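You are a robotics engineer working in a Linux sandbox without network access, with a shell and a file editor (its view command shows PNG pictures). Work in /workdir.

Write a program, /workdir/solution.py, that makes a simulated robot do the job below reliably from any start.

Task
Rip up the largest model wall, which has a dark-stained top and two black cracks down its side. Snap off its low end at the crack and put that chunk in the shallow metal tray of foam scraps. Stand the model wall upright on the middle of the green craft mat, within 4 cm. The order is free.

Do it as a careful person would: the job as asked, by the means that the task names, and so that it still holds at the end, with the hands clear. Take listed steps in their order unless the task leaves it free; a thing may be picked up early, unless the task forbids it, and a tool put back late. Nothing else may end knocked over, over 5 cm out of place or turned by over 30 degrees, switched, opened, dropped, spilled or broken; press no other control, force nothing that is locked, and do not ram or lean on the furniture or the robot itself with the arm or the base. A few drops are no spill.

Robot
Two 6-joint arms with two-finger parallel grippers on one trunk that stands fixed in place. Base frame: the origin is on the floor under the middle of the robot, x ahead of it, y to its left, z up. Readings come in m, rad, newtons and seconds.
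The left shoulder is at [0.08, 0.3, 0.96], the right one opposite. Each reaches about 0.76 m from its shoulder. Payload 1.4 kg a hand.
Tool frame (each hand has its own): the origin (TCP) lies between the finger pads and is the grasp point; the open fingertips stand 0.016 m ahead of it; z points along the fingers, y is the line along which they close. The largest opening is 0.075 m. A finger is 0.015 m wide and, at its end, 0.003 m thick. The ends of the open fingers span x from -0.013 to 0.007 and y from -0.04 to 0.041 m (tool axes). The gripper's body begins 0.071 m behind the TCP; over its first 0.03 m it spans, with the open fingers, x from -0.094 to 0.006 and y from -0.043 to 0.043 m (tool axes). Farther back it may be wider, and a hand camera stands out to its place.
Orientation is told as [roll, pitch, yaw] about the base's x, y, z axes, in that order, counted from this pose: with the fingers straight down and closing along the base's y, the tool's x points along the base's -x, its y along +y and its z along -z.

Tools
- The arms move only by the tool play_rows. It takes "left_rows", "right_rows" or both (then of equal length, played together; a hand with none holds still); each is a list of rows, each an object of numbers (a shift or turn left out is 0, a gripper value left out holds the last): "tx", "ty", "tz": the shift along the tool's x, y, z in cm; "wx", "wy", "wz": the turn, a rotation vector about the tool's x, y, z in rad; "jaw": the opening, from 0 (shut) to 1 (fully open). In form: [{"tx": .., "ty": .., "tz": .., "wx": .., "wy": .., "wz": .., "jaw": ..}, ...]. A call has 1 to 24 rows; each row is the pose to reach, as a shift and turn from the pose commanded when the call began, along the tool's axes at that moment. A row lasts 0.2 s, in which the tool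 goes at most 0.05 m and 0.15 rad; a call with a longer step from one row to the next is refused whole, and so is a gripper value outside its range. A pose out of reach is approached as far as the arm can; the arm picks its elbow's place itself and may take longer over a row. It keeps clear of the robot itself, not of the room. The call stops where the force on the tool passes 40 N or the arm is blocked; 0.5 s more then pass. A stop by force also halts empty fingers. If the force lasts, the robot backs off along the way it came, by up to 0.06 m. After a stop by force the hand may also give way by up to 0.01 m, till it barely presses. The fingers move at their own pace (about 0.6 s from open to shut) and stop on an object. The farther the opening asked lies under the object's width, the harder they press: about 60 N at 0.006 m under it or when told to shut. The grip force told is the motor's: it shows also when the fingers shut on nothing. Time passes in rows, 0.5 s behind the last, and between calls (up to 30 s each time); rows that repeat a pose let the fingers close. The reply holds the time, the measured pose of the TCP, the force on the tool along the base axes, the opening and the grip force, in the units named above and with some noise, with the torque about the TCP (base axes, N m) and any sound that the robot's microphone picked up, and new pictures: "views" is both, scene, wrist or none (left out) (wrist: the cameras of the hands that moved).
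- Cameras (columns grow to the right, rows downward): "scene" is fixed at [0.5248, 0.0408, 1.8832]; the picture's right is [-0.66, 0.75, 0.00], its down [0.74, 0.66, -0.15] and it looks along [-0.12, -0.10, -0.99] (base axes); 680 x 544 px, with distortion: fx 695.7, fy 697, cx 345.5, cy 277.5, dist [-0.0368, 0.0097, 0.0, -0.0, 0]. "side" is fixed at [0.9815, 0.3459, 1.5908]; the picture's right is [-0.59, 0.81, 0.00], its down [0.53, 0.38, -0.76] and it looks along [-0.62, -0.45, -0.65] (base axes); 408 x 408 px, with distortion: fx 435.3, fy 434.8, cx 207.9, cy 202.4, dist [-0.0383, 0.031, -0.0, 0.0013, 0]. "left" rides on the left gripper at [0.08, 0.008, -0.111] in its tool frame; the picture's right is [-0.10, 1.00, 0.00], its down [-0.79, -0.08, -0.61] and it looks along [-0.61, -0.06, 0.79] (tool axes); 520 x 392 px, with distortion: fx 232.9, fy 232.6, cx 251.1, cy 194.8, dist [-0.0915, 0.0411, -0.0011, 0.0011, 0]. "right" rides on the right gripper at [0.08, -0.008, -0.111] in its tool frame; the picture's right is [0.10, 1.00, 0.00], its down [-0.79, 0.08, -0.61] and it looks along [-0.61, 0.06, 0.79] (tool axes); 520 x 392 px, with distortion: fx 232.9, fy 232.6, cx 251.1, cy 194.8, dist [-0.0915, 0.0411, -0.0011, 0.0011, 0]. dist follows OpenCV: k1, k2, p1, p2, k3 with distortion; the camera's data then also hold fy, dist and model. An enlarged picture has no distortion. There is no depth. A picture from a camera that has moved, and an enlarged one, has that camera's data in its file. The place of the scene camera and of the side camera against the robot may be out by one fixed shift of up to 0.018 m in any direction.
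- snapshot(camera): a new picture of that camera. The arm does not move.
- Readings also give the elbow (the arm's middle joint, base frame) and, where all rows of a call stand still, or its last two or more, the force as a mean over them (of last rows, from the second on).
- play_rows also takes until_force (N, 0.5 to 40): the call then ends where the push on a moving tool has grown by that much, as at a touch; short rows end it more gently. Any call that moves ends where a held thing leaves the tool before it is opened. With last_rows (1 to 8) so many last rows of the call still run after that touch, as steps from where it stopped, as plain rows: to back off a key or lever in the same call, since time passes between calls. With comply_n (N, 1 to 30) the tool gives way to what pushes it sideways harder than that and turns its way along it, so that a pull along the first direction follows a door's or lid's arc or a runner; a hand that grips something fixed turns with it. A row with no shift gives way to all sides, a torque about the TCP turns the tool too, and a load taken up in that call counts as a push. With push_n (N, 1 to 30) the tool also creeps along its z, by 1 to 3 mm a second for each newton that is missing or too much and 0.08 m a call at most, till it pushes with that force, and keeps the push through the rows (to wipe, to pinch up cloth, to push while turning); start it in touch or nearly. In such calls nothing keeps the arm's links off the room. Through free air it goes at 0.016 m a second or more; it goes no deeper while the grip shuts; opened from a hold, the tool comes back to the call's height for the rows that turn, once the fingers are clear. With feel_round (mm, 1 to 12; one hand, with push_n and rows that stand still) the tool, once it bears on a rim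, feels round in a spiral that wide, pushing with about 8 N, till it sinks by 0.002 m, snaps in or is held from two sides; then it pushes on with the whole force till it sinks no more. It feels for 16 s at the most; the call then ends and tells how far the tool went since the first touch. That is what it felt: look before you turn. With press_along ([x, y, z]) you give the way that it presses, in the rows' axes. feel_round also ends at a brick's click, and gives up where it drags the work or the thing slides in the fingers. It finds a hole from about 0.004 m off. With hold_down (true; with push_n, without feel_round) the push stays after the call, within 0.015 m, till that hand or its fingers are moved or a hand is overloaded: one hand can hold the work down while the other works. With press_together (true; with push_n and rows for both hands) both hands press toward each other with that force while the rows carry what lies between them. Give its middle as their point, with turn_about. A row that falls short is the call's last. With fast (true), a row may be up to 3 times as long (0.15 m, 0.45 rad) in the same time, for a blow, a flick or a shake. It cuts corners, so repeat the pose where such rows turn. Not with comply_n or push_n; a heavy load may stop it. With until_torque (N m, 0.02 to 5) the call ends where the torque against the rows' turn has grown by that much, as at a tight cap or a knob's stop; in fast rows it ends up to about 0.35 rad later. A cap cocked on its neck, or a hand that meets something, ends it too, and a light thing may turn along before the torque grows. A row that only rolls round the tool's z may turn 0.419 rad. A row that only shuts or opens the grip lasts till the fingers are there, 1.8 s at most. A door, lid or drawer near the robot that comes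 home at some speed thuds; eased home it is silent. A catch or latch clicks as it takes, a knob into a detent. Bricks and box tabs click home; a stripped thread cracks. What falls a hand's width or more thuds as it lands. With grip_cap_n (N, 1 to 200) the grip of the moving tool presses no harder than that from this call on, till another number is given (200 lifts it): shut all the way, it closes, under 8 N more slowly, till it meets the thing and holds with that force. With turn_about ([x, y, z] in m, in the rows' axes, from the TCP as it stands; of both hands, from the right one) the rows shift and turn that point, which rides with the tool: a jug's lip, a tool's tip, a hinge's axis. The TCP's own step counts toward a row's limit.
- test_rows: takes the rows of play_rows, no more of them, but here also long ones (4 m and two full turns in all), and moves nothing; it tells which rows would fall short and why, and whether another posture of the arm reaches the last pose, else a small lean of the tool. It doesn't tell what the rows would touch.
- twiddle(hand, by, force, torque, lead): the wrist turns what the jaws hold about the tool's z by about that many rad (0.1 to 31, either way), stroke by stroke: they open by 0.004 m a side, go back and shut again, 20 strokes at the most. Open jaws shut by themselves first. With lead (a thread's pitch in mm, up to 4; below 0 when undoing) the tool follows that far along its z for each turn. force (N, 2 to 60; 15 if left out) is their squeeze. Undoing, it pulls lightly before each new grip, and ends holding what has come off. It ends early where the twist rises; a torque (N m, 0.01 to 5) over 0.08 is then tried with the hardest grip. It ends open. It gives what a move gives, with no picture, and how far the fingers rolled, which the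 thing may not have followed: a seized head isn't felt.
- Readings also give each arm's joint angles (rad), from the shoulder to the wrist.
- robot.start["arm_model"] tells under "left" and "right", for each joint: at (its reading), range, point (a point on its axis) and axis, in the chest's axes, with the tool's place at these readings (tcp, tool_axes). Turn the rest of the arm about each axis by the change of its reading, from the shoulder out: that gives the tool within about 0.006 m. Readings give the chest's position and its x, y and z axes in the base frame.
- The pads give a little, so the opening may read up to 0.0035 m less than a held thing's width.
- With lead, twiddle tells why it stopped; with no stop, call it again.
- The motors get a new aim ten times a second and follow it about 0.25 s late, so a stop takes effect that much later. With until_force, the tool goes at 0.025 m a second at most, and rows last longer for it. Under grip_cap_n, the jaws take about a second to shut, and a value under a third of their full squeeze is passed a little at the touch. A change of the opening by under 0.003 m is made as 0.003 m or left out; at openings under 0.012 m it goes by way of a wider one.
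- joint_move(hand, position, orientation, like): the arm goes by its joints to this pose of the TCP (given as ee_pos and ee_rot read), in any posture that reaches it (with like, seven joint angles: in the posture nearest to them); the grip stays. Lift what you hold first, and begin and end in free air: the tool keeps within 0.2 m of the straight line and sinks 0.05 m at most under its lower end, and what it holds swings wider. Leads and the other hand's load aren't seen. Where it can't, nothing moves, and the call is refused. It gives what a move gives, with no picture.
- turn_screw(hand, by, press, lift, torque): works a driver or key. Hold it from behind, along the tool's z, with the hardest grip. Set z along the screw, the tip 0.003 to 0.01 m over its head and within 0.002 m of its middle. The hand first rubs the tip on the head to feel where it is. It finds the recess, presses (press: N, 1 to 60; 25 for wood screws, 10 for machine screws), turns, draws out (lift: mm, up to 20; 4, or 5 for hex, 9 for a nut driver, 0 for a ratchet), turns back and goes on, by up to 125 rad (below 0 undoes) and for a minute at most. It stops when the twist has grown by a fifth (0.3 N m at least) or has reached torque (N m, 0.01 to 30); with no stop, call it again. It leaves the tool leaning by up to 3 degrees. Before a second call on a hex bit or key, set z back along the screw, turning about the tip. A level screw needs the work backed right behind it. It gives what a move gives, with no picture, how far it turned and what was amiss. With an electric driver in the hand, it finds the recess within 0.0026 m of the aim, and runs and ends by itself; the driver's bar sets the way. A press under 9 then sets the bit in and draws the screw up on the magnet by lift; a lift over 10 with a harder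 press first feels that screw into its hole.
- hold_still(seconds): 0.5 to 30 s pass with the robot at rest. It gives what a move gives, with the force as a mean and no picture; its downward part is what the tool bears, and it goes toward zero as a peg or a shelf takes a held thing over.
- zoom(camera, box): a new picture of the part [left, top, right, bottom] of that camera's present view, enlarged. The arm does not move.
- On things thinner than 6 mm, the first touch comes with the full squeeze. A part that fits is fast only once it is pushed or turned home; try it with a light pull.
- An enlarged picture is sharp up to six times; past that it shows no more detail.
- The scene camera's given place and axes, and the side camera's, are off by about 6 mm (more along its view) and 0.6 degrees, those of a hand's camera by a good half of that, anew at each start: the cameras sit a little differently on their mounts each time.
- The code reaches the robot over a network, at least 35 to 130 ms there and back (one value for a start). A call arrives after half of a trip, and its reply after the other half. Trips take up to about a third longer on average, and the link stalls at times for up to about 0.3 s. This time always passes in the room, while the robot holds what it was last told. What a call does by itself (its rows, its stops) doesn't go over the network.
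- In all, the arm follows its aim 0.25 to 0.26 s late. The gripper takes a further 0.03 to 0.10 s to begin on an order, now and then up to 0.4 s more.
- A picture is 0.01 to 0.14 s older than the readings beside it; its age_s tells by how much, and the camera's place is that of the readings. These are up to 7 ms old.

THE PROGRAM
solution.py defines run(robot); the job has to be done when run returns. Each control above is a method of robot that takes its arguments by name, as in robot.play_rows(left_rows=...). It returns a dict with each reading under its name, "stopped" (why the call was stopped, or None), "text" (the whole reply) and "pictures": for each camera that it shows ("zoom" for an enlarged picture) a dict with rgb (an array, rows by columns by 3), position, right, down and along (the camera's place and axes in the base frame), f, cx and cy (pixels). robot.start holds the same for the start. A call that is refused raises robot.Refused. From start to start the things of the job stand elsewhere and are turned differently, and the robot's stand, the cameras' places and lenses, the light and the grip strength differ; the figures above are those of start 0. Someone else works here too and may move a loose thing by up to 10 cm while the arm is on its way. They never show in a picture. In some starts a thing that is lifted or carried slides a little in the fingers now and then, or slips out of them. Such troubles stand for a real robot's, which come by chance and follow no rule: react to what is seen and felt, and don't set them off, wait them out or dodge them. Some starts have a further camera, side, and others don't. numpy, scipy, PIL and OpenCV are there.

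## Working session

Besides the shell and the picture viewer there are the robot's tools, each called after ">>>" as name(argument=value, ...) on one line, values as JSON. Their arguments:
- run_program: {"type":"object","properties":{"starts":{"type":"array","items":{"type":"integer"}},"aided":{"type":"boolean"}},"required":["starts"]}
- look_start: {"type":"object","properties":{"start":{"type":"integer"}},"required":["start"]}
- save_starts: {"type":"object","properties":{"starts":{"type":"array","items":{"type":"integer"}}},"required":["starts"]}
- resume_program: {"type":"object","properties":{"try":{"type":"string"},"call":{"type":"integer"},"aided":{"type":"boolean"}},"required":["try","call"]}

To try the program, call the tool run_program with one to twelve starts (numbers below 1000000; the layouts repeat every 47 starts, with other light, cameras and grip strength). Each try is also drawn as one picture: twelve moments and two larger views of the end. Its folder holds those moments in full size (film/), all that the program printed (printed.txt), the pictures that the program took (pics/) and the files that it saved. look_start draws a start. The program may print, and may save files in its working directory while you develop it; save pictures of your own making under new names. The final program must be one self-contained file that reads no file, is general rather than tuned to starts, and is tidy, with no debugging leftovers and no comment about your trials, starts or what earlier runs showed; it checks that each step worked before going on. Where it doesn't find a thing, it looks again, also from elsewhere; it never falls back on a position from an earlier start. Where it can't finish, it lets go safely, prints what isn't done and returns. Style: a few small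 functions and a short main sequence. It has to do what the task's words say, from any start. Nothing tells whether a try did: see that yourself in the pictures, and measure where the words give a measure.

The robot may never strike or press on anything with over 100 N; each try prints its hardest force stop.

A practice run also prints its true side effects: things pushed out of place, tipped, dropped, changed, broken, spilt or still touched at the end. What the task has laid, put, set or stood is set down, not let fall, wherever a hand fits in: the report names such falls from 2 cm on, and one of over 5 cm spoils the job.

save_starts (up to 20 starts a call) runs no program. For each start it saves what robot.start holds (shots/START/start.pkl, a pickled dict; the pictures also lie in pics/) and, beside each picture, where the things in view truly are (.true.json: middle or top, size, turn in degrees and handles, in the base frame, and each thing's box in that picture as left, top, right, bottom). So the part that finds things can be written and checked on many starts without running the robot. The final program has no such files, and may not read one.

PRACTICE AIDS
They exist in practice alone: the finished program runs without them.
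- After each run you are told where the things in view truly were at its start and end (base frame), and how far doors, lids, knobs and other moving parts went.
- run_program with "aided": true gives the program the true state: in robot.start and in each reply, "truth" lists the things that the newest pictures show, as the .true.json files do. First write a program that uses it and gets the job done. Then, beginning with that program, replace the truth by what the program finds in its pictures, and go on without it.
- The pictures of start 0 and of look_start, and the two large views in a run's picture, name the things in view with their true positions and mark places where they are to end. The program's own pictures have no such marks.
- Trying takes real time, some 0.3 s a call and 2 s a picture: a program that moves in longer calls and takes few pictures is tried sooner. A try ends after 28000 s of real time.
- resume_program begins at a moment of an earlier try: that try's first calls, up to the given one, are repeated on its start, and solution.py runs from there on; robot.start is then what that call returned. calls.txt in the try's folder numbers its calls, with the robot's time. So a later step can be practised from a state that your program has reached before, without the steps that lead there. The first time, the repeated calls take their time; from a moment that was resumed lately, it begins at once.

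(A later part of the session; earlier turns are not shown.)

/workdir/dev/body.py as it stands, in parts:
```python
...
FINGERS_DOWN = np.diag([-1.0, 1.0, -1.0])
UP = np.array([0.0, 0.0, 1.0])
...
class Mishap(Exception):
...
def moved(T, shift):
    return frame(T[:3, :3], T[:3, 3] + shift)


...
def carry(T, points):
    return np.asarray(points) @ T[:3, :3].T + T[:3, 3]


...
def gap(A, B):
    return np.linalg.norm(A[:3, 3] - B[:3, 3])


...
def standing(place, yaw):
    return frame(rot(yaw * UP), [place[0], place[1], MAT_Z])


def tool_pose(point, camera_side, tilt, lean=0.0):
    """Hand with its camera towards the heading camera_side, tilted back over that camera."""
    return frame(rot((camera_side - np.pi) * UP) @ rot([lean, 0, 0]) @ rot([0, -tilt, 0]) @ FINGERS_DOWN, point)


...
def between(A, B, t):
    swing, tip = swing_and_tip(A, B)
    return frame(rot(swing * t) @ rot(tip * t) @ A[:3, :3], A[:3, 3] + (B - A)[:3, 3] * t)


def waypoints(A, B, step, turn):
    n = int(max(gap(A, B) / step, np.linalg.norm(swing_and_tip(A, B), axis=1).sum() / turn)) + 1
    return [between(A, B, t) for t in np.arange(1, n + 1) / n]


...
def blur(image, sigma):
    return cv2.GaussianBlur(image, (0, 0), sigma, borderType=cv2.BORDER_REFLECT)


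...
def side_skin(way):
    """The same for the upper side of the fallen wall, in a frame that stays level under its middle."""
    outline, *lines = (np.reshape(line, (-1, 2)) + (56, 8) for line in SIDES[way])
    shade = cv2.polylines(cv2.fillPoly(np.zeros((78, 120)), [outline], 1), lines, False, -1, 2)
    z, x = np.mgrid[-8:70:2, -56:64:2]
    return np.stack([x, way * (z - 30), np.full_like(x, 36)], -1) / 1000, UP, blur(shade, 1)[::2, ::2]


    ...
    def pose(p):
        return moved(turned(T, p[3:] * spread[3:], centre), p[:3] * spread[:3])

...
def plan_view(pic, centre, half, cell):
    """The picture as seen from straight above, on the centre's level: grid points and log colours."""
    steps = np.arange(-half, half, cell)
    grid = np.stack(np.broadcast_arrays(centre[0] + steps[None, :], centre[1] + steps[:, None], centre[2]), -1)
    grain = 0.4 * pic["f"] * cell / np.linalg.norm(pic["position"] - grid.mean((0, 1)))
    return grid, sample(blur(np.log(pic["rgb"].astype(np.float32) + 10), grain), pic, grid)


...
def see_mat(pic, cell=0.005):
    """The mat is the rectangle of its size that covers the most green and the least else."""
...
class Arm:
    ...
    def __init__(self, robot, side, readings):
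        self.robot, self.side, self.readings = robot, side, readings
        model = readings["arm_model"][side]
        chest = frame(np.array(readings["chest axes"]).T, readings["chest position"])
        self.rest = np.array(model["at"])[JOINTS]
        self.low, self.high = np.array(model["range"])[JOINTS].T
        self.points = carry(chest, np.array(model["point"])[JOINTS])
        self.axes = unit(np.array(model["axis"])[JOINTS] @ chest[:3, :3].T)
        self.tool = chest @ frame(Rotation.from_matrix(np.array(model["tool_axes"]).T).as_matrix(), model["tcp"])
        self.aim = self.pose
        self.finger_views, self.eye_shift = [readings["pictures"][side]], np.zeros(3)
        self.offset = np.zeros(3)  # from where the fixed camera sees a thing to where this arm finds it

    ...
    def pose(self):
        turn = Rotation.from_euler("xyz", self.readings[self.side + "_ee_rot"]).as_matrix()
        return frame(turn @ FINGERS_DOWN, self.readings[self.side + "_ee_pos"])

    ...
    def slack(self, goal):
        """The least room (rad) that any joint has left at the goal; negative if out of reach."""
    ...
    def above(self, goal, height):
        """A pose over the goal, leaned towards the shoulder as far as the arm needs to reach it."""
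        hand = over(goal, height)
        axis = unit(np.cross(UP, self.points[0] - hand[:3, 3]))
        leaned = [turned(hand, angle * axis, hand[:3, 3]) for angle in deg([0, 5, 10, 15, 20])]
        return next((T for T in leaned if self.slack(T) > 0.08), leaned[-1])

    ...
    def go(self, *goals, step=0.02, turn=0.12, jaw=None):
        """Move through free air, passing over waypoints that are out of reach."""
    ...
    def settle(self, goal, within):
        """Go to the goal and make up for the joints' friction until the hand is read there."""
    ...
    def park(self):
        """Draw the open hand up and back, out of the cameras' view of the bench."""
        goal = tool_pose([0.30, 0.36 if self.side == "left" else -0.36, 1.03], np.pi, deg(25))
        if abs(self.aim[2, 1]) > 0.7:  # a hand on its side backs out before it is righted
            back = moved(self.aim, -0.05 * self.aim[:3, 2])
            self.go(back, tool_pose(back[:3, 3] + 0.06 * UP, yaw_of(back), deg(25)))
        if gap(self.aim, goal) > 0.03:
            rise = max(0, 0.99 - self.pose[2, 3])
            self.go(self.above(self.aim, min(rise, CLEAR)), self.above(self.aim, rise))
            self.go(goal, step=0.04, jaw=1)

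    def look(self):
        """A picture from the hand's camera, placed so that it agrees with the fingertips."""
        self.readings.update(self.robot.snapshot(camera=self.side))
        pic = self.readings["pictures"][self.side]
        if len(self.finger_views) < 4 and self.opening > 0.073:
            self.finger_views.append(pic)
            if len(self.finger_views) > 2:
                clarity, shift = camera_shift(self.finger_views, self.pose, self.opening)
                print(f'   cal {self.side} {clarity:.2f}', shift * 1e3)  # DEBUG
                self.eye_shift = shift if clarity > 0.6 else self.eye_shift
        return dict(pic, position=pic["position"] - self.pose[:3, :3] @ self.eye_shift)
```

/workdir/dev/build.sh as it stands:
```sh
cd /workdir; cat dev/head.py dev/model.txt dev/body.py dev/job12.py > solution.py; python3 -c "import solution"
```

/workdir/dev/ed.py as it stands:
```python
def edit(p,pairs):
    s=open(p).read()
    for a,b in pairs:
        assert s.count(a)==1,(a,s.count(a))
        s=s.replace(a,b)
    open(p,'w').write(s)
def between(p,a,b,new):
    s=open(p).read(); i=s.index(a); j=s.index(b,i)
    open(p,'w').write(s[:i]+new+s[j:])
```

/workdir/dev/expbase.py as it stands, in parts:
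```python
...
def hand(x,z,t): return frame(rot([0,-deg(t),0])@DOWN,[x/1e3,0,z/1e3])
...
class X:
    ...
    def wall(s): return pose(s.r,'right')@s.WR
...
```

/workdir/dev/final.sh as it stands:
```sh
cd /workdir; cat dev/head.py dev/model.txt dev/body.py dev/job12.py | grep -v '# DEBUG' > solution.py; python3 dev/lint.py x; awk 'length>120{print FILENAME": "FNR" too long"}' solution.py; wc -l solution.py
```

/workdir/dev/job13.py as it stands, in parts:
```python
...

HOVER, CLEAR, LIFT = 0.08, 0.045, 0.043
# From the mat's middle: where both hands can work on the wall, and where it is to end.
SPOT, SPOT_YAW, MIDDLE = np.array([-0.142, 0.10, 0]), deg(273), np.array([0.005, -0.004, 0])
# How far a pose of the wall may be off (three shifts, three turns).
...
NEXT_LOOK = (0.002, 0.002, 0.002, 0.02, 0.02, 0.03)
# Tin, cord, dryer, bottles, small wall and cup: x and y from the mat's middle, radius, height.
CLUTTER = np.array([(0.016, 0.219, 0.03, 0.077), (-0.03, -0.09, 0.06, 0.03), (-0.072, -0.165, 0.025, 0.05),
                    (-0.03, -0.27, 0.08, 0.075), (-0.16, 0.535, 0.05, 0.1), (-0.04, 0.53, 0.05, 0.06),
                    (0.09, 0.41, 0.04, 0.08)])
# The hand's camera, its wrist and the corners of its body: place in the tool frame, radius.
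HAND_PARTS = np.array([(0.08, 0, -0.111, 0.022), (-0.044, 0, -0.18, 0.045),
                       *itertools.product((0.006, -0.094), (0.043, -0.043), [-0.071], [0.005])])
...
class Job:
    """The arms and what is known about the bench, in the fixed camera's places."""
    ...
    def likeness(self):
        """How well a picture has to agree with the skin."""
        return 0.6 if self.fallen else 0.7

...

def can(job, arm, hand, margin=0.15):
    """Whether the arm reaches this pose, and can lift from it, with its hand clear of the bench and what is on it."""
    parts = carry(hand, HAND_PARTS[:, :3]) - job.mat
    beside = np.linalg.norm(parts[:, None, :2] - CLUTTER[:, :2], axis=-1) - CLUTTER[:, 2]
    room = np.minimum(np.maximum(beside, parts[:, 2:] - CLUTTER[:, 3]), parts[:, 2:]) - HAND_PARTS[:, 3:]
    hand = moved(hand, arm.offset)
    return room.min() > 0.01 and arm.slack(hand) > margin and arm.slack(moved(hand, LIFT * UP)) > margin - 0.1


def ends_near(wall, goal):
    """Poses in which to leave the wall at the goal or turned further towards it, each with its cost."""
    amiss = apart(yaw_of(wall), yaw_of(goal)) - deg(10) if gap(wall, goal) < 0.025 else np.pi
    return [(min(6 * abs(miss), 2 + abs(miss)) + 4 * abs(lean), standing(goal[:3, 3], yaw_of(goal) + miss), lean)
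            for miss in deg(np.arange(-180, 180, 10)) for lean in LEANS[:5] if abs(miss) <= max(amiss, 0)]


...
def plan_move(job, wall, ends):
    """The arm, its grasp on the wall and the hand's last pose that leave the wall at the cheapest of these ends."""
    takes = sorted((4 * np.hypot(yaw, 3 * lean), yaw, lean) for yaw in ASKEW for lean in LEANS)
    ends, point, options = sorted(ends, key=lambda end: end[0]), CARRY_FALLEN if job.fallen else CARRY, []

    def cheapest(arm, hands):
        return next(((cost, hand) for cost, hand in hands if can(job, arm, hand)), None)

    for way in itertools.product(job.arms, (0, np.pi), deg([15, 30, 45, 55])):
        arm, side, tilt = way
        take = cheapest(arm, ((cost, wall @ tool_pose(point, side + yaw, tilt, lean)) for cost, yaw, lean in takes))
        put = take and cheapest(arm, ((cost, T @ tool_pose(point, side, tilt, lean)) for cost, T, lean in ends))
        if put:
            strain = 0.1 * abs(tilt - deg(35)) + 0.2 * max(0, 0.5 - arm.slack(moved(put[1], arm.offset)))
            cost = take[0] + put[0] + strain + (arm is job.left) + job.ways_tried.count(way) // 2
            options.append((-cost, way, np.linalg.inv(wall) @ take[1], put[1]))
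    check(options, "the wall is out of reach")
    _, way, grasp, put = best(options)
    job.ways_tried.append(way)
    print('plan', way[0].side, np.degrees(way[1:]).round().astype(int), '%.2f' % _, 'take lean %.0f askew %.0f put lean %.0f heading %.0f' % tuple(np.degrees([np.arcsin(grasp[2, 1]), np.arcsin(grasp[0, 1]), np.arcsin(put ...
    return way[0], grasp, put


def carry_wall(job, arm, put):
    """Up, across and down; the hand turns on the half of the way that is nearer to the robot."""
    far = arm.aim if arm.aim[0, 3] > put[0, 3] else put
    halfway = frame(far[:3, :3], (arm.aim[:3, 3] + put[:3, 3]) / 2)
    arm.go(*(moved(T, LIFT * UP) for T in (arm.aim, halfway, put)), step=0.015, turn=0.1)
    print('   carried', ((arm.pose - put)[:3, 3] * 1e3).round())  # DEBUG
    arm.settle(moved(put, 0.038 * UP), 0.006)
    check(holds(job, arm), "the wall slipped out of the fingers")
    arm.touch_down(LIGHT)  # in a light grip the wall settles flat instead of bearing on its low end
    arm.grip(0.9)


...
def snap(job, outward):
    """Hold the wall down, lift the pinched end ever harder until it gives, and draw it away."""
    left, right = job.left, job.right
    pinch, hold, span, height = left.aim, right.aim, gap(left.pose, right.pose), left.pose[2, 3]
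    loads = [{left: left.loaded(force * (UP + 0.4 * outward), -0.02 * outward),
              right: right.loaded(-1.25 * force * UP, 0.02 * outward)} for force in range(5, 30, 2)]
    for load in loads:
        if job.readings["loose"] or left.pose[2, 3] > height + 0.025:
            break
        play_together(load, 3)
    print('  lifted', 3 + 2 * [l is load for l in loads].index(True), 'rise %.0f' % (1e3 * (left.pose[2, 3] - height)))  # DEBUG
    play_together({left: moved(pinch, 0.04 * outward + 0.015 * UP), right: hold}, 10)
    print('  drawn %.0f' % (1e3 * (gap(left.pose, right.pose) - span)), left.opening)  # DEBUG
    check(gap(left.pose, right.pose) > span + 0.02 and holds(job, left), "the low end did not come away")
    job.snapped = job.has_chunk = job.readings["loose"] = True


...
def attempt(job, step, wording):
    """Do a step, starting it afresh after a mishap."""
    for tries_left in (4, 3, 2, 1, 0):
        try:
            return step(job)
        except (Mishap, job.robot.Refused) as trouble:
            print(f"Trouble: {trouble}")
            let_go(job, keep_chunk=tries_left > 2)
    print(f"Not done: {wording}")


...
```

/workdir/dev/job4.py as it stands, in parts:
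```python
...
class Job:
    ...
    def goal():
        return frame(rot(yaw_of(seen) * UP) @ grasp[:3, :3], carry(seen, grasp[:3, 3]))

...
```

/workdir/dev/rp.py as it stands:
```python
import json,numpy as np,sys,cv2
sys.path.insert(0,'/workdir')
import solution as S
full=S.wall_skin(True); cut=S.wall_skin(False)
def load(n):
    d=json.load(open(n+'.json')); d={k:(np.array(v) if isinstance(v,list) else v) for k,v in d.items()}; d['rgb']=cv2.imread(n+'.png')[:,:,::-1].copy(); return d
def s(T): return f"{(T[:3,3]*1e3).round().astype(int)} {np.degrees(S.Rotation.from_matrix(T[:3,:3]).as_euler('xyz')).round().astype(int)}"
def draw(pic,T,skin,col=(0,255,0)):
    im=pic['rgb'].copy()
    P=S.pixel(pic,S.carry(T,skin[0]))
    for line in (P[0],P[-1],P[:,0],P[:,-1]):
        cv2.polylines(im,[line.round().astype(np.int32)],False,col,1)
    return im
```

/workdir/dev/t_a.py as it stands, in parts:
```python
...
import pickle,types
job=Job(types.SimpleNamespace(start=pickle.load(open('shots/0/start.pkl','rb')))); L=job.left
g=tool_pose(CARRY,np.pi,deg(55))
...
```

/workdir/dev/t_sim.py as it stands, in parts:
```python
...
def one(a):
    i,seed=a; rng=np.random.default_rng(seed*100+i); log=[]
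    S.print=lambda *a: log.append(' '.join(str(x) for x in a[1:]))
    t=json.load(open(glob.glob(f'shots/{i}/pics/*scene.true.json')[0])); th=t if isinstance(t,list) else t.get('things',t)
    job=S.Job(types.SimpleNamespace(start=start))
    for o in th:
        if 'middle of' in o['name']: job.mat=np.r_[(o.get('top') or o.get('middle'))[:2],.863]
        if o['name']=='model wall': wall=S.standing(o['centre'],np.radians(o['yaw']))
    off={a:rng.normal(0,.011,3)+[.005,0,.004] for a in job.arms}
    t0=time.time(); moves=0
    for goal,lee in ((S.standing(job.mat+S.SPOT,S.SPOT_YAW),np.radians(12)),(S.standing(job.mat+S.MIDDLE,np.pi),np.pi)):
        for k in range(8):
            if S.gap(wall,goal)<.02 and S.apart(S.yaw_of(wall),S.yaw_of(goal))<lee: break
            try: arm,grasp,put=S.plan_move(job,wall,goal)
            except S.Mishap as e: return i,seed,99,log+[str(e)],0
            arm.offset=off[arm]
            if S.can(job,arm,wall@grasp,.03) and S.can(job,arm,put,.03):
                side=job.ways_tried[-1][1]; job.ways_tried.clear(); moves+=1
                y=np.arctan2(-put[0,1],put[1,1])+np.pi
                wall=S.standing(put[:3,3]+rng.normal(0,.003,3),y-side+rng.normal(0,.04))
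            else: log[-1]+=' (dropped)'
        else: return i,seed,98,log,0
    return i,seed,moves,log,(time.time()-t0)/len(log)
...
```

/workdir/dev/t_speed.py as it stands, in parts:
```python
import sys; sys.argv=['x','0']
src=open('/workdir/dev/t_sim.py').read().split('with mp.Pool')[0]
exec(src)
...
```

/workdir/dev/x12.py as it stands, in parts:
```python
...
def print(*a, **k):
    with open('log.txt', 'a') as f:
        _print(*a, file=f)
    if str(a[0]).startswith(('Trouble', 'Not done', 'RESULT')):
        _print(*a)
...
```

```bash
cd /workdir && python3 - <<'E'
import json,glob,numpy as np,collections
R=collections.defaultdict(list)
for i in range(47):
    t=json.load(open(glob.glob(f'shots/{i}/pics/*scene.true.json')[0])); th=t if isinstance(t,list) else t.get('things',t)
    m=[(o.get('top') or o.get('middle')) for o in th if 'middle of' in o['name']][0]
    for o in th:
        c=o.get('centre') or o.get('top') or o.get('middle')
        R[o['name']].append(np.r_[np.array(c[:2])-m[:2],c[2],o.get('yaw',0),o.get('size',[0,0,0])][:7])
for k,v in R.items():
    n=min(len(x) for x in v); v=np.array([x[:n] for x in v]); print(k[:40].ljust(40),len(v),v.mean(0).round(3),v.std(0)[:2].round(3))
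E
```

```text
cracked wall end                         47 [-6.500e-02  1.030e-01  8.800e-01 -4.283e+01  1.400e-02  3.700e-02
  3.400e-02] [0.081 0.037]
scrap tray                               47 [-0.093  0.397  0.871 11.766  0.12   0.085  0.022] [0.04  0.011]
model wall                               47 [-7.000e-02  8.300e-02  8.950e-01 -4.283e+01  1.220e-01  3.700e-02
  6.400e-02] [0.061 0.037]
middle of the craft mat                  47 [ 0.     0.     0.863 90.     0.11   0.11 ] [0. 0.]
red paint brush                          47 [-2.0300e-01  2.2000e-02  8.6700e-01  9.0979e+01  1.8000e-01  9.0000e-03
  9.0000e-03] [0. 0.]
black paint bottle                       45 [-1.62e-01  5.04e-01  9.09e-01  6.50e+01  3.60e-02  3.60e-02  9.80e-02] [0. 0.]
white paint bottle                       45 [-1.54e-01  5.62e-01  9.09e-01  7.70e+01  3.60e-02  3.60e-02  9.80e-02] [0. 0.]
grey paint bottle                        36 [-1.62e-01  6.20e-01  9.09e-01  8.90e+01  3.60e-02  3.60e-02  9.80e-02] [0. 0.]
lid                                      143 [-1.5900e-01  5.7400e-01  9.5300e-01  7.9517e+01  2.4000e-02  2.4000e-02
  1.6000e-02] [0.004 0.064]
umber paint bottle                       27 [-1.54e-01  6.78e-01  9.09e-01  1.01e+02  3.60e-02  3.60e-02  9.80e-02] [0. 0.]
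ochre paint bottle                       7 [-1.62e-01  7.36e-01  9.09e-01  1.13e+02  3.60e-02  3.60e-02  9.80e-02] [0. 0.]
foam offcut                              94 [-0.12   0.39   0.868 -3.968  0.02   0.015  0.01 ] [0.049 0.039]
dryer speed switch                       33 [-0.075 -0.222  0.91   0.     0.     0.     0.   ] [0. 0.]
craft mat                                21 [0.00e+00 0.00e+00 8.61e-01 9.00e+01 6.49e-01 5.18e-01 3.00e-03] [0. 0.]
dryer heat switch                        33 [-0.081 -0.17   0.902  0.     0.     0.     0.   ] [0. 0.]
square palette                           2 [-6.40e-02  1.66e-01  8.64e-01  9.00e+01  8.20e-02  8.50e-02  2.00e-03] [0. 0.]
small model wall                         7 [-4.20e-02  5.34e-01  8.89e-01 -8.40e+01  9.60e-02  3.20e-02  5.80e-02] [0. 0.]
hair dryer                               17 [-0.025 -0.215  0.9    6.     0.208  0.204  0.077] [0. 0.]
long palette                             7 [-1.19e-01  2.38e-01  8.64e-01  9.00e+01  6.40e-02  1.03e-01  2.00e-03] [0. 0.]
```

View /workdir/start0/pics/000_scene.png

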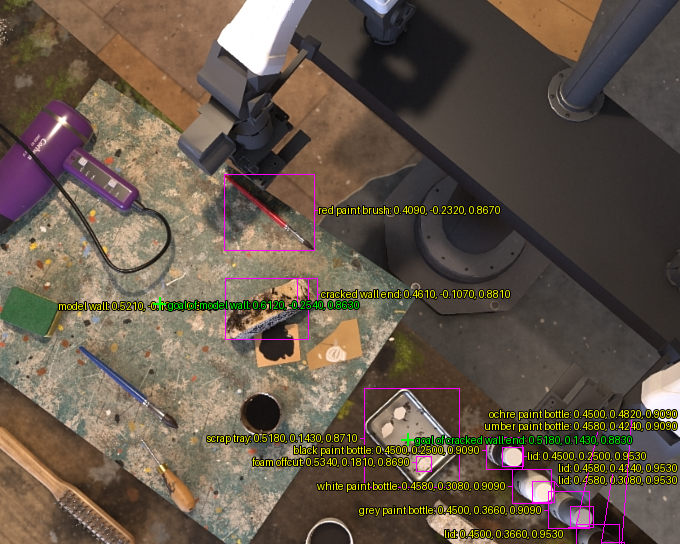

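```bash
cd /workdir && ls runs/077_start116/pics | head -40; cat > dev/t_dark.py <<'E'
import sys; sys.path.insert(0,'/workdir/dev')
from rp import *
import glob,pickle
def dark(pic,near,cell=0.002):
    grid,view=S.plan_view(pic,near,0.11,cell)
    shade=view.mean(-1)
    d=np.minimum(S.blur(np.nan_to_num(shade),4)-shade-0.25,np.nanmedian(shade)-shade-0.7)
    return grid,view,d>0
tiles=[]
names=[glob.glob(f'shots/{i}/pics/*scene.png')[0][:-4] for i in range(0,44,3)]+[glob.glob(f'shots/{i}/pics/*side.png')[0][:-4] for i in range(0,12) if glob.glob(f'shots/{i}/pics/*side.png')][:2]+[sorted(glob.glob('runs/077_start116/pics/*scene.png'))[k][:-4] for k in (2,-3,-1)]
for n in names:
    pic=load(n); m=S.see_mat(pic)[1][:3,3]
    g,v,d=dark(pic,m)
    im=np.clip(np.exp(np.nan_to_num(v))-10,0,255).astype(np.uint8)
    o=im.copy(); o[d]=(255,0,0)
    tiles.append(cv2.resize(np.hstack([im,o]),None,fx=1.6,fy=1.6))
im=np.vstack([np.hstack(tiles[i:i+4]) for i in range(0,20,4)])
cv2.imwrite('dev/tmp.png',im[:,:,::-1])
E
python3 dev/t_dark.py
```

```text
000_left.json
000_left.png
000_right.json
000_right.png
000_scene.json
000_scene.png
000_side.json
000_side.png
006_scene.json
006_scene.png
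007_scene.json
007_scene.png
010_right.json
010_right.png
012_right.json
012_right.png
026_scene.json
026_scene.png
029_right.json
029_right.png
031_right.json
031_right.png
044_right.json
044_right.png
058_scene.json
058_scene.png
061_right.json
061_right.png
063_right.json
063_right.png
077_scene.json
077_scene.png
080_right.json
080_right.png
082_right.json
082_right.png
092_right.json
092_right.png
113_scene.json
113_scene.png
```

View /workdir/dev/tmp.png

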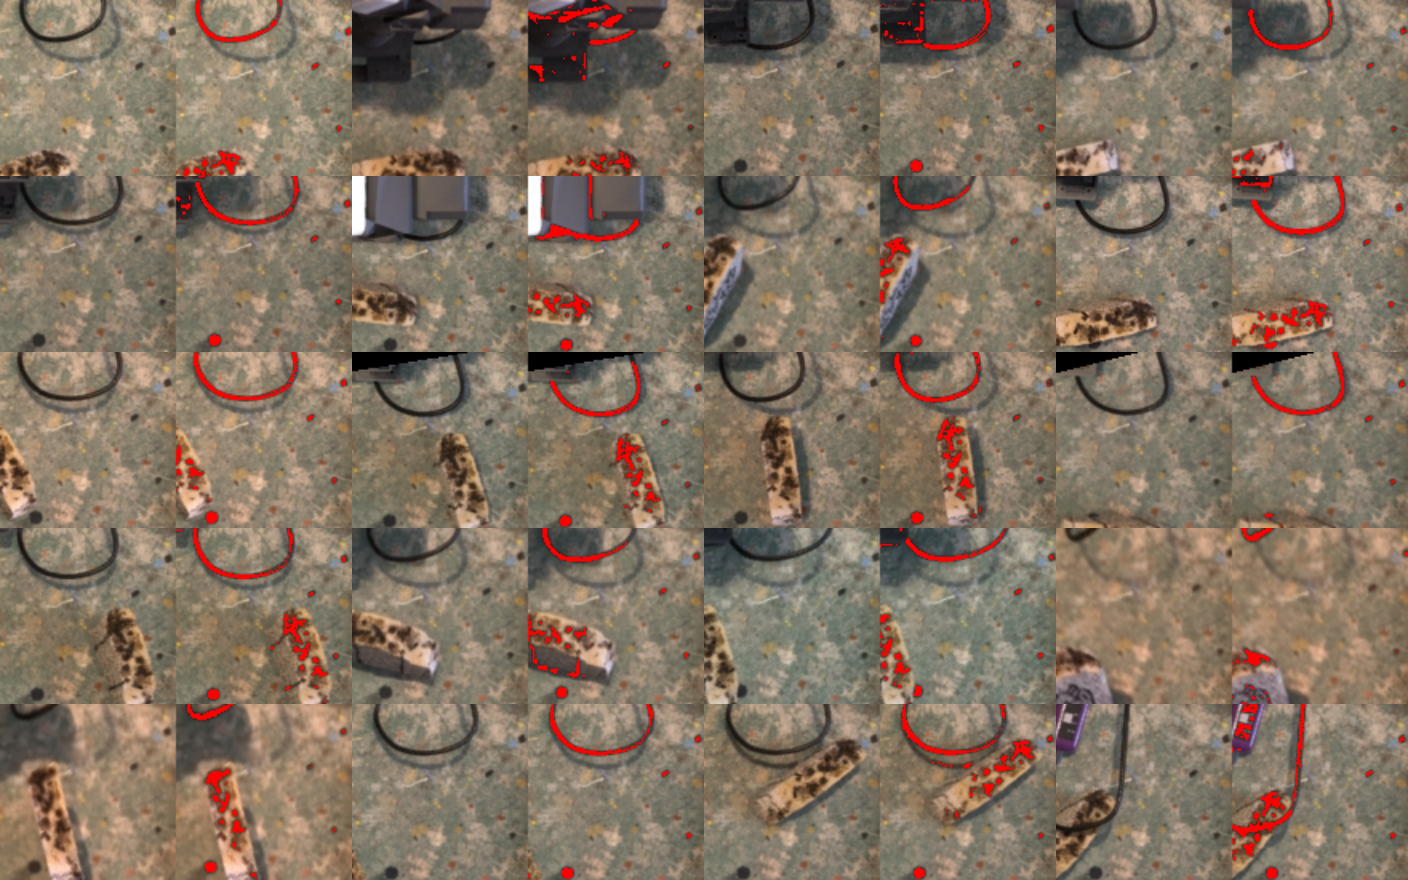

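```bash
cd /workdir && cat > dev/t_dark2.py <<'E'
import sys; sys.path.insert(0,'/workdir/dev')
from rp import *
import glob,pickle
def dark(pic,near,cell=0.002):
    grid,view=S.plan_view(pic,near,0.11,cell)
    shade=view.mean(-1)
    d=np.minimum(S.blur(np.nan_to_num(shade),4)-shade-0.25,np.nanmedian(shade)-shade-0.7)
    return grid,view,d>0
hs=(0,0.02,0.03,0.04,0.05,0.06)
acc={h:[0,0] for h in hs}
for i in range(0,47):
    for k,cam in enumerate(('scene','side')):
        f=glob.glob(f'shots/{i}/pics/*{cam}.png')
        if not f: continue
        pic=load(f[0][:-4]); m=S.see_mat(pic)[1][:3,3]
        for h in hs: acc[h][k]=acc[h][k]+dark(pic,m+[-0.02,-0.07,h])[2]*1.0
tiles=[]
for h in hs:
    a,b=acc[h]; im=np.stack([a/a.max(),b/b.max(),0*a],-1)*255
    im=cv2.resize(im.astype(np.uint8),None,fx=4,fy=4); cv2.circle(im,(int((0.13)/0.002*4),int(0.18/0.002*4)),4,(255,255,255),-1); cv2.putText(im,str(h),(5,430),0,1,(255,255,255)); tiles.append(im)
im=np.vstack([np.hstack(tiles[i:i+3]) for i in (0,3)])
cv2.imwrite('dev/tmp.png',im[:,:,::-1])
E
python3 dev/t_dark2.py
```

```text
(no output)
```

View /workdir/dev/tmp.png

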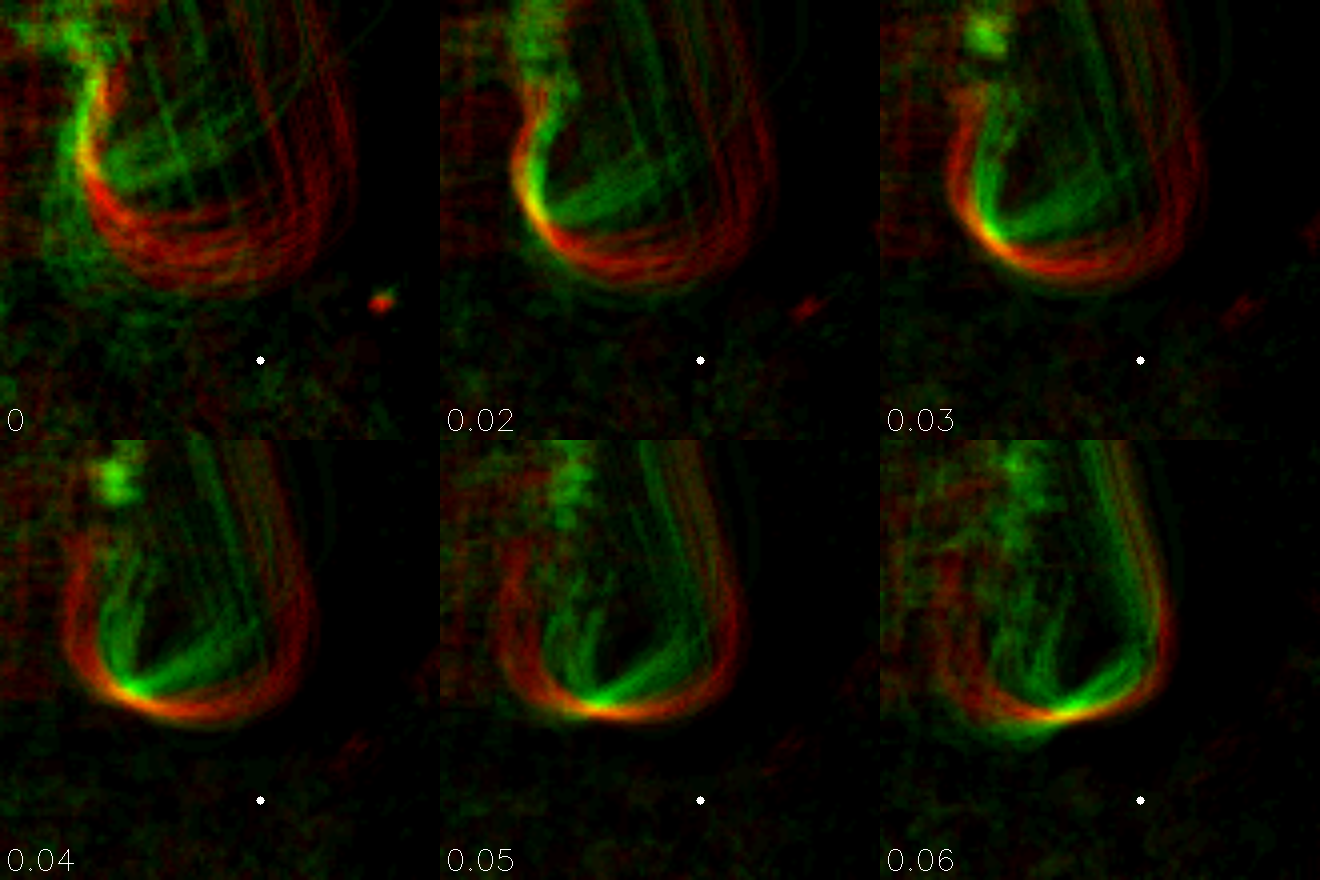

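```bash
cd /workdir
sed -i 's/job12/job13/' dev/final.sh dev/build.sh && python3 - <<'E'
import sys; sys.path.insert(0,'dev')
from ed import *
edit('dev/body.py',[
("""    shade = cv2.polylines(cv2.fillPoly(np.zeros((78, 120)), [outline], 1), lines, False, -1, 2)
    z, x = np.mgrid[-8:70:2, -56:64:2]
    return np.stack([x, way * (z - 30), np.full_like(x, 36)], -1) / 1000, UP, blur(shade, 1)[::2, ::2]
""","""    face = cv2.fillPoly(np.zeros((78, 120)), [outline], 1)[::2, ::2, None]
    shade = blur(cv2.polylines(np.ones((78, 120)), lines, False, -1, 2), 1)[::2, ::2]
    z, x = np.mgrid[-8:70:2, -56:64:2]
    return np.stack([x, way * (z - 30), np.full_like(x, 36)], -1) / 1000, face * UP, shade
"""),
])
between('dev/body.py',"        if abs(self.aim[2, 1]) > 0.7:","    def look(self):","""        if gap(self.aim, goal) < 0.03:
            return
        rise = max(0, 0.99 - self.pose[2, 3])
        if abs(self.aim[2, 1]) > 0.7:  # a hand on its side backs out level
            back = moved(self.aim, -CLEAR * self.aim[:3, 2])
            self.go(back, moved(back, rise * UP))
        else:
            self.go(self.above(self.aim, min(rise, CLEAR)), self.above(self.aim, rise))
        with contextlib.suppress(Mishap):
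            self.go(goal, step=0.04, jaw=1)
        if gap(self.pose, goal) > 0.05:  # a joint is at its end: fold the arm afresh
            print('   !! joint move', self.side, self.pose[:3, 3].round(3), self.readings[self.side + '_joint angles'])  # DEBUG
            turn = Rotation.from_matrix(goal[:3, :3] @ FINGERS_DOWN).as_euler("xyz")
            self.readings.update(self.robot.joint_move(hand=self.side, position=goal[:3, 3].tolist(),
                                                       orientation=turn.tolist(), like=self.posture))
            self.aim = goal

""")
edit('dev/body.py',[("""        self.aim = self.pose
        self.finger_views""","""        self.aim, self.posture = self.pose, list(readings[side + "_joint angles"])
        self.finger_views""")])
edit('dev/job13.py',[
("HOVER, CLEAR, LIFT = 0.08, 0.045, 0.043","HOVER, CLEAR = 0.08, 0.045"),
("np.array([0.005, -0.004, 0])","np.array([0.005, 0.011, 0])"),
("""# Tin, cord, dryer, bottles, small wall and cup: x and y from the mat's middle, radius, height.
CLUTTER = np.array([(0.016, 0.219, 0.03, 0.077), (-0.03, -0.09, 0.06, 0.03), (-0.072, -0.165, 0.025, 0.05),
                    (-0.03, -0.27, 0.08, 0.075), (-0.16, 0.535, 0.05, 0.1), (-0.04, 0.53, 0.05, 0.06),
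                    (0.09, 0.41, 0.04, 0.08)])""",
"""# Tin, cord (twice), dryer (twice), bottles, small wall and cup: x and y from the mat's middle, radius, height.
CLUTTER = np.array([(0.016, 0.219, 0.03, 0.077), (-0.06, -0.08, 0.033, 0.045), (-0.015, -0.08, 0.037, 0.072),
                    (-0.072, -0.165, 0.025, 0.05), (-0.03, -0.27, 0.08, 0.075), (-0.16, 0.535, 0.05, 0.1),
                    (-0.04, 0.53, 0.05, 0.06), (0.09, 0.41, 0.04, 0.08)])"""),
("return 0.6 if self.fallen else 0.7","return 0.55 if self.fallen < 0 else 0.7"),
("""def can(job, arm, hand, margin=0.15):""",'''def lifted(job, hand):
    """The hand at carrying height: well over the cards and brushes, lower over the mat's bare middle."""
    return moved(hand, np.interp(np.linalg.norm(hand[:2, 3] - job.mat[:2]), (0.09, 0.13), (0.04, 0.055)) * UP)


def can(job, arm, hand, margin=0.15):'''),
("""    hand = moved(hand, arm.offset)
    return room.min() > 0.01 and arm.slack(hand) > margin and arm.slack(moved(hand, LIFT * UP)) > margin - 0.1""",
"""    hand = moved(hand, arm.offset)
    return room.min() > 0.01 and arm.slack(hand) > margin and arm.slack(lifted(job, hand)) > margin - 0.1"""),
("job.ways_tried.count(way) // 2","0.5 * job.ways_tried.count(way)"),
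("""    arm.go(*(moved(T, LIFT * UP) for T in (arm.aim, halfway, put)), step=0.015, turn=0.1)""",
"""    way = [arm.aim] + waypoints(arm.aim, halfway, 0.015, 0.1) + waypoints(halfway, put, 0.015, 0.1)
    arm.go(*(lifted(job, T) for T in way), step=0.017)"""),
("arm.settle(moved(put, 0.038 * UP), 0.006)","arm.settle(moved(lifted(job, put), -0.004 * UP), 0.006)"),
("> span + 0.02 and","> span + 0.015 and"),
("for tries_left in (4, 3, 2, 1, 0):","for tries_left in range(6, -1, -1):"),
("keep_chunk=tries_left > 2","keep_chunk=tries_left > 3"),
])
edit('dev/t_sim.py',[("S.plan_move(job,wall,goal)","S.plan_move(job,wall,S.ends_near(wall,goal))")])
E
sh dev/build.sh && time python3 dev/t_sim.py 2 | tail -40
```

```text
Still running in the background as job /tmp/bash_jobs.1000/3a16cb6470bc (pid 13701).
```

```bash
cat /tmp/bash_jobs.1000/3a16cb6470bc/stdout /tmp/bash_jobs.1000/3a16cb6470bc/stderr | cut -c1-400; nproc
```

```text
Counter({2: 78, 3: 10, 99: 4, 1: 2}) s/plan 5.551092971258975 10.744595527648926
27
    0
    2
    right [ 0 15] -3.06 take lean -14 askew 10 put lean 0 heading 273 (dropped)
    right [ 0 30] -4.78 take lean -22 askew -17 put lean 0 heading 273
    right [ 0 30] -0.01 take lean 0 askew 0 put lean 0 heading 180
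36
    0
    99
    the wall is out of reach
40
    0
    99
    the wall is out of reach
36
    1
    99
    the wall is out of reach
40
    1
    99
    the wall is out of reach
Counter({('0', '0', '0'): 155, ('0', '10', '0'): 9, ('7', '18', '0'): 6, ('0', '18', '0'): 5, ('0', '0', '14'): 4, ('0', '0', '7'): 3, ('14', '17', '0'): 2, ('22', '17', '0'): 1, ('7', '0', '0'): 1, ('7', '18', '7'): 1, ('14', '10', '0'): 1})

real	9m57.391s
user	19m34.839s
sys	0m0.221s
2
```

```bash
cd /workdir && cat > dev/t_one.py <<'E'
import sys; sys.path.insert(0,'/workdir/dev')
from rp import *
import pickle,types,glob,itertools
start=pickle.load(open('shots/0/start.pkl','rb'))
for i in map(int,sys.argv[1:]):
    t=json.load(open(glob.glob(f'shots/{i}/pics/*scene.true.json')[0])); th=t if isinstance(t,list) else t.get('things',t)
    job=S.Job(types.SimpleNamespace(start=start))
    for o in th:
        if 'middle of' in o['name']: job.mat=np.r_[(o.get('top') or o.get('middle'))[:2],.863]
        if o['name']=='model wall': wall=S.standing(o['centre'],np.radians(o['yaw']))
    print(i,job.mat,s(wall),(wall[:3,3]-job.mat).round(3))
    for arm,side,tilt in itertools.product(job.arms,(0,np.pi),np.radians([15,30,45,55])):
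        R=[]
        for yaw in S.ASKEW:
            for lean in S.LEANS:
                hand=wall@S.tool_pose(S.CARRY,side+yaw,tilt,lean)
                parts = S.carry(hand, S.HAND_PARTS[:, :3]) - job.mat
                beside = np.linalg.norm(parts[:, None, :2] - S.CLUTTER[:, :2], axis=-1) - S.CLUTTER[:, 2]
                room = np.minimum(np.maximum(beside, parts[:, 2:] - S.CLUTTER[:, 3]), parts[:, 2:]) - S.HAND_PARTS[:, 3:]
                a=arm.slack(hand)
                if a>0.1: R.append((round(np.degrees(yaw)),round(np.degrees(lean)),round(room.min(),3),int(room.min(0).argmin()),round(a,2),[round(arm.slack(S.moved(hand,h*S.UP)),2) for h in (.043,.055)]))
        if R: print(' ',arm.side,side,round(np.degrees(tilt)),*[str(r).replace('np.float64','') for r in R[:6]],len(R),sep=' ')
E
python3 dev/t_one.py 36 40 27
```

```text
36 [ 0.612 -0.154  0.863] [641 -97 863] [   0    0 -109] [0.029 0.057 0.   ]
  right 0 30 (0, -22, (0.001), 2, (0.42), [(0.12), -1.0]) (10, -22, (0.001), 2, (0.36), [-1.0, -1.0]) (-10, -22, (0.001), 2, (0.43), [(0.1), -1.0]) (18, -22, (0.001), 2, (0.26), [-1.0, -1.0]) (-18, -22, (0.008), 2, (0.39), [(-0.07), -1.0]) 5
  right 0 45 (0, -7, (-0.029), 2, (0.18), [-1.0, -1.0]) (0, -14, (-0.03), 2, (0.55), [(0.32), (0.23)]) (0, -22, (-0.031), 2, (0.8), [(0.66), (0.61)]) (10, -14, (-0.03), 2, (0.27), [-1.0, -1.0]) (10, -22, (-0.031), 2, (0.67), [(0.48), (0.42)]) (-10, 0, (-0.029), 2, (0.12), [-1.0, -1.0]) 14
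  right 0 55 (0, 0, (-0.053), 2, (0.27), [-1.0, -1.0]) (0, -7, (-0.053), 2, (0.57), [(0.38), (0.3)]) (0, -14, (-0.053), 2, (0.77), [(0.64), (0.59)]) (0, -22, (-0.053), 2, (0.91), [(0.84), (0.81)]) (10, -14, (-0.037), 2, (0.5), [(0.29), (0.2)]) (10, -22, (-0.037), 2, (0.76), [(0.64), (0.59)]) 20
40 [ 0.612 -0.204  0.863] [ 636 -170  863] [  0   0 -94] [0.024 0.034 0.   ]
  right 0 15 (0, -22, (0.029), 2, (0.32), [-1.0, -1.0]) (10, -22, (0.029), 2, (0.32), [-1.0, -1.0]) (-10, -22, (0.029), 2, (0.26), [-1.0, -1.0]) (18, -22, (0.029), 2, (0.29), [-1.0, -1.0]) (-18, -22, (0.029), 2, (0.15), [-1.0, -1.0]) 5
  right 0 30 (0, -22, (0.001), 2, (0.54), [(0.3), (0.2)]) (10, -22, (0.001), 2, (0.37), [-1.0, -1.0]) (-10, -14, (0.003), 2, (0.18), [-1.0, -1.0]) (-10, -22, (0.001), 2, (0.64), [(0.44), (0.36)]) (-18, -14, (0.003), 2, (0.31), [-1.0, -1.0]) (-18, -22, (0.001), 2, (0.68), [(0.5), (0.42)]) 6
  right 0 45 (0, -14, (-0.024), 2, (0.15), [-1.0, -1.0]) (0, -22, (-0.026), 2, (0.63), [(0.45), (0.39)]) (10, -22, (-0.007), 2, (0.26), [-1.0, -1.0]) (-10, -14, (-0.03), 2, (0.55), [(0.33), (0.24)]) (-10, -22, (-0.031), 2, (0.84), [(0.7), (0.66)]) (-18, -7, (-0.029), 2, (0.46), [(0.17), (-0.03)]) 8
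  right 0 55 (0, -14, (-0.019), 2, (0.25), [-1.0, -1.0]) (0, -22, (-0.018), 2, (0.62), [(0.49), (0.44)]) (-10, -7, (-0.035), 2, (0.42), [(0.16), -1.0]) (-10, -14, (-0.034), 2, (0.69), [(0.54), (0.48)]) (-10, -22, (-0.034), 2, (0.74), [(0.74), (0.74)]) (-18, 0, (-0.037), 2, (0.47), [(0.21), (0.09)]) 9
  right 3.141592653589793 15 (10, 22, (0.036), 2, (0.22), [-1.0, -1.0]) (18, 22, (0.036), 2, (0.31), [-1.0, -1.0]) 2
  right 3.141592653589793 30 (18, 22, (0.034), 0, (0.23), [-1.0, -1.0]) 1
27 [ 0.562 -0.154  0.863] [ 574 -111  863] [   0    0 -110] [0.012 0.043 0.   ]
  right 0 15 (0, -14, (0.033), 2, (0.4), [-1.0, -1.0]) (0, -22, (0.029), 2, (0.7), [(0.52), (0.45)]) (10, -14, (0.033), 2, (0.45), [(0.09), -1.0]) (10, -22, (0.029), 2, (0.74), [(0.56), (0.51)]) (-10, -14, (0.033), 2, (0.33), [-1.0, -1.0]) (-10, -22, (0.029), 2, (0.61), [(0.39), (0.31)]) 10
  right 0 30 (0, 0, (0.005), 2, (0.32), [-1.0, -1.0]) (0, -7, (0.005), 2, (0.62), [(0.4), (0.29)]) (0, -14, (0.003), 2, (0.82), [(0.65), (0.6)]) (0, -22, (0.001), 2, (1.03), [(0.87), (0.83)]) (10, -7, (0.005), 2, (0.5), [(0.21), (0.03)]) (10, -14, (0.003), 2, (0.74), [(0.56), (0.51)]) 20
  right 0 45 (0, 0, (-0.029), 2, (0.79), [(0.63), (0.57)]) (0, 7, (-0.029), 2, (0.57), [(0.36), (0.25)]) (0, -7, (-0.029), 2, (0.96), [(0.82), (0.77)]) (0, 14, (-0.03), 2, (0.25), [-1.0, -1.0]) (0, -14, (-0.03), 2, (1.03), [(0.99), (0.94)]) (0, -22, (-0.03), 2, (1.1), [(1.1), (1.1)]) 29
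  right 0 55 (0, 0, (-0.035), 2, (0.74), [(0.74), (0.74)]) (0, 7, (-0.035), 2, (0.68), [(0.68), (0.67)]) (0, -7, (-0.035), 2, (0.8), [(0.8), (0.8)]) (0, 14, (-0.035), 2, (0.63), [(0.52), (0.46)]) (0, -14, (-0.035), 2, (0.86), [(0.86), (0.86)]) (0, 22, (-0.035), 2, (0.43), [(0.15), (-0.05)]) 31
  left 3.141592653589793 45 (18, 22, (-0.006), 0, (0.16), [-1.0, -1.0]) 1
  left 3.141592653589793 55 (10, 22, (-0.002), 0, (0.2), [-1.0, -1.0]) (18, 22, (-0.008), 0, (0.49), [(0.32), (0.21)]) 2
```

```bash
cd /workdir && ls runs/071_start130 runs/071_start130/film | head -30; cat runs/071_start130/printed.txt | head; ls runs | wc -l; ls runs | sed 's/_start.*//' | uniq -c | tail -20 | tr '\n' ' '
```

```text
runs/071_start130:
calls.txt
film
film.png
pics
printed.txt
solution.py

runs/071_start130/film:
00_0s.png
01_7s.png
02_19s.png
03_39s.png
04_58s.png
05_72s.png
06_95s.png
07_112s.png
08_134s.png
09_144s.png
10_172s.png
11_183s.png
177
      1 059       1 060       3 061       4 062       3 063       8 064       6 065       1 066       8 067       1 068       8 069       4 070      12 071       4 072       1 073       7 074      12 075       2 076       5 077       1 078 
```

```bash
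cd /workdir && cat > dev/t_dryer.py <<'E'
# how far did the dryer move between the scene pictures of a run, and between which calls
import sys; sys.path.insert(0,'/workdir/dev')
from rp import *
import glob,re
def purple(pic,m):
    g,v=S.plan_view(pic,m+[-0.03,-0.2,0.05],0.25,0.003)
    p=(v@np.float32([.5,-1,.5])>0.42)
    return p,g
for d in sorted(glob.glob('runs/06[4-9]*')+glob.glob('runs/07*')):
    fs=sorted(glob.glob(d+'/pics/*scene.png'))
    if len(fs)<3: continue
    m=S.see_mat(load(fs[1][:-4]))[1][:3,3]
    out=[];prev=None
    for f in fs[1:]:
        p,g=purple(load(f[:-4]),m)
        if p.sum()<50: continue
        c=g[p].mean(0)[:2]-m[:2]
        if prev is not None and np.linalg.norm(c-prev)>0.003: out.append(f"{f.split('/')[-1][:3]}:{((c-prev)*1e3).round().astype(int)} n={p.sum()}/{n0}")
        prev,n0=c,p.sum()
    st=int(d.split('start')[1])
    print(d[5:],'L',st%47,*out,flush=True)
E
timeout 550 python3 dev/t_dryer.py
```

```text
064_start100 L 6
064_start101 L 7 009:[ 2 -2] n=76/73 089:[-3  3] n=74/73 159:[ 2 -3] n=75/74
064_start102 L 8 009:[-2  2] n=184/181
064_start103 L 9
064_start104 L 10 107:[-3  2] n=92/91
064_start105 L 11
064_start106 L 12
064_start107 L 13 182:[-2  3] n=175/182 202:[-4  6] n=192/178
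065_start101 L 7 009:[ 2 -3] n=75/72 050:[-5  3] n=79/75 092:[ 2 -3] n=79/78 103:[ 2 -3] n=78/79 106:[-4  5] n=77/78
065_start105 L 11
065_start107 L 13 009:[ 2 -2] n=179/179 144:[-6  8] n=189/182
065_start111 L 17
065_start134 L 40
065_start7 L 7 009:[-3  1] n=121/118 122:[-2  2] n=124/120 167:[-62  82] n=50/121
067_start101 L 7 045:[-2  3] n=75/76
067_start108 L 14
067_start109 L 15 121:[ 3 -3] n=95/97
067_start110 L 16
067_start112 L 18
067_start113 L 19
067_start114 L 20
067_start115 L 21
069_start113 L 19 038:[-2  2] n=147/150 066:[ 2 -2] n=150/147
069_start115 L 21
069_start116 L 22 135:[-2  2] n=146/144 160:[-4  5] n=149/150
069_start117 L 23
069_start118 L 24
069_start119 L 25 040:[-3  3] n=107/108
069_start120 L 26
069_start121 L 27 035:[ 0 -4] n=160/164 074:[ 2 -6] n=158/159 178:[-2  3] n=160/156
070_start121 L 27 021:[ 2 -4] n=158/164 028:[-1  3] n=160/158 054:[ 2 -5] n=158/160
070_start122 L 28
070_start123 L 29
070_start124 L 30
071_start125 L 31
071_start126 L 32 030:[-3  2] n=1056/1046
071_start127 L 33 157:[ 2 -2] n=980/1022
071_start128 L 34
071_start129 L 35 009:[ 4 -3] n=113/122 029:[-5  7] n=123/113 121:[-6  8] n=131/120 138:[ 7 -9] n=120/131 139:[-4  6] n=123/120 169:[-2  3] n=131/123
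071_start130 L 36
071_start131 L 37 040:[-2  5] n=459/457 150:[-2  3] n=462/462
071_start132 L 38
071_start133 L 39
071_start135 L 41
071_start136 L 42 138:[ 2 -3] n=712/721
071_start137 L 43
072_start126 L 32
072_start132 L 38
072_start136 L 42
072_start137 L 43
074_start126 L 32
074_start132 L 38 176:[ 2 -3] n=188/189 199:[-2  3] n=188/188
074_start135 L 41 160:[ 1 -4] n=59/63
074_start137 L 43
074_start138 L 44
074_start139 L 45
074_start140 L 46
075_start141 L 0
075_start142 L 1
075_start143 L 2
075_start144 L 3 024:[-2  2] n=156/155 043:[  5 -10] n=167/156 077:[ 2 -4] n=164/170 139:[-2  4] n=164/164 183:[-7 15] n=132/160 196:[ 2 -7] n=154/132
075_start145 L 4 147:[-1  4] n=502/499
075_start146 L 5
075_start147 L 6 135:[-2  3] n=186/187
075_start148 L 7 159:[-14 -15] n=1397/1639
075_start149 L 8 009:[ 3 -4] n=141/150
075_start150 L 9
075_start151 L 10
075_start152 L 11
076_start141 L 0 042:[ -4 -12] n=459/622
076_start144 L 3 009:[-2  2] n=151/146 041:[  7 -11] n=156/151 091:[ 1 -5] n=175/156 113:[-3  4] n=192/186 144:[ 3 -5] n=180/192 196:[-2  4] n=181/180 220:[-3  5] n=177/181 250:[ 5 -8] n=181/177
077_start107 L 13 007:[-2  4] n=183/179 112:[ 3 -6] n=180/189 143:[-4  7] n=189/180 181:[ 3 -5] n=183/189
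077_start116 L 22 026:[-3  5] n=150/144 113:[19 -1] n=186/151 152:[ 45 -40] n=1217/186
077_start132 L 38
077_start139 L 45
077_start144 L 3 007:[-4  4] n=146/146 014:[ 2 -3] n=147/146 158:[ 3 -5] n=147/146 195:[-2  3] n=147/147 288:[ 5 -6] n=150/156
```

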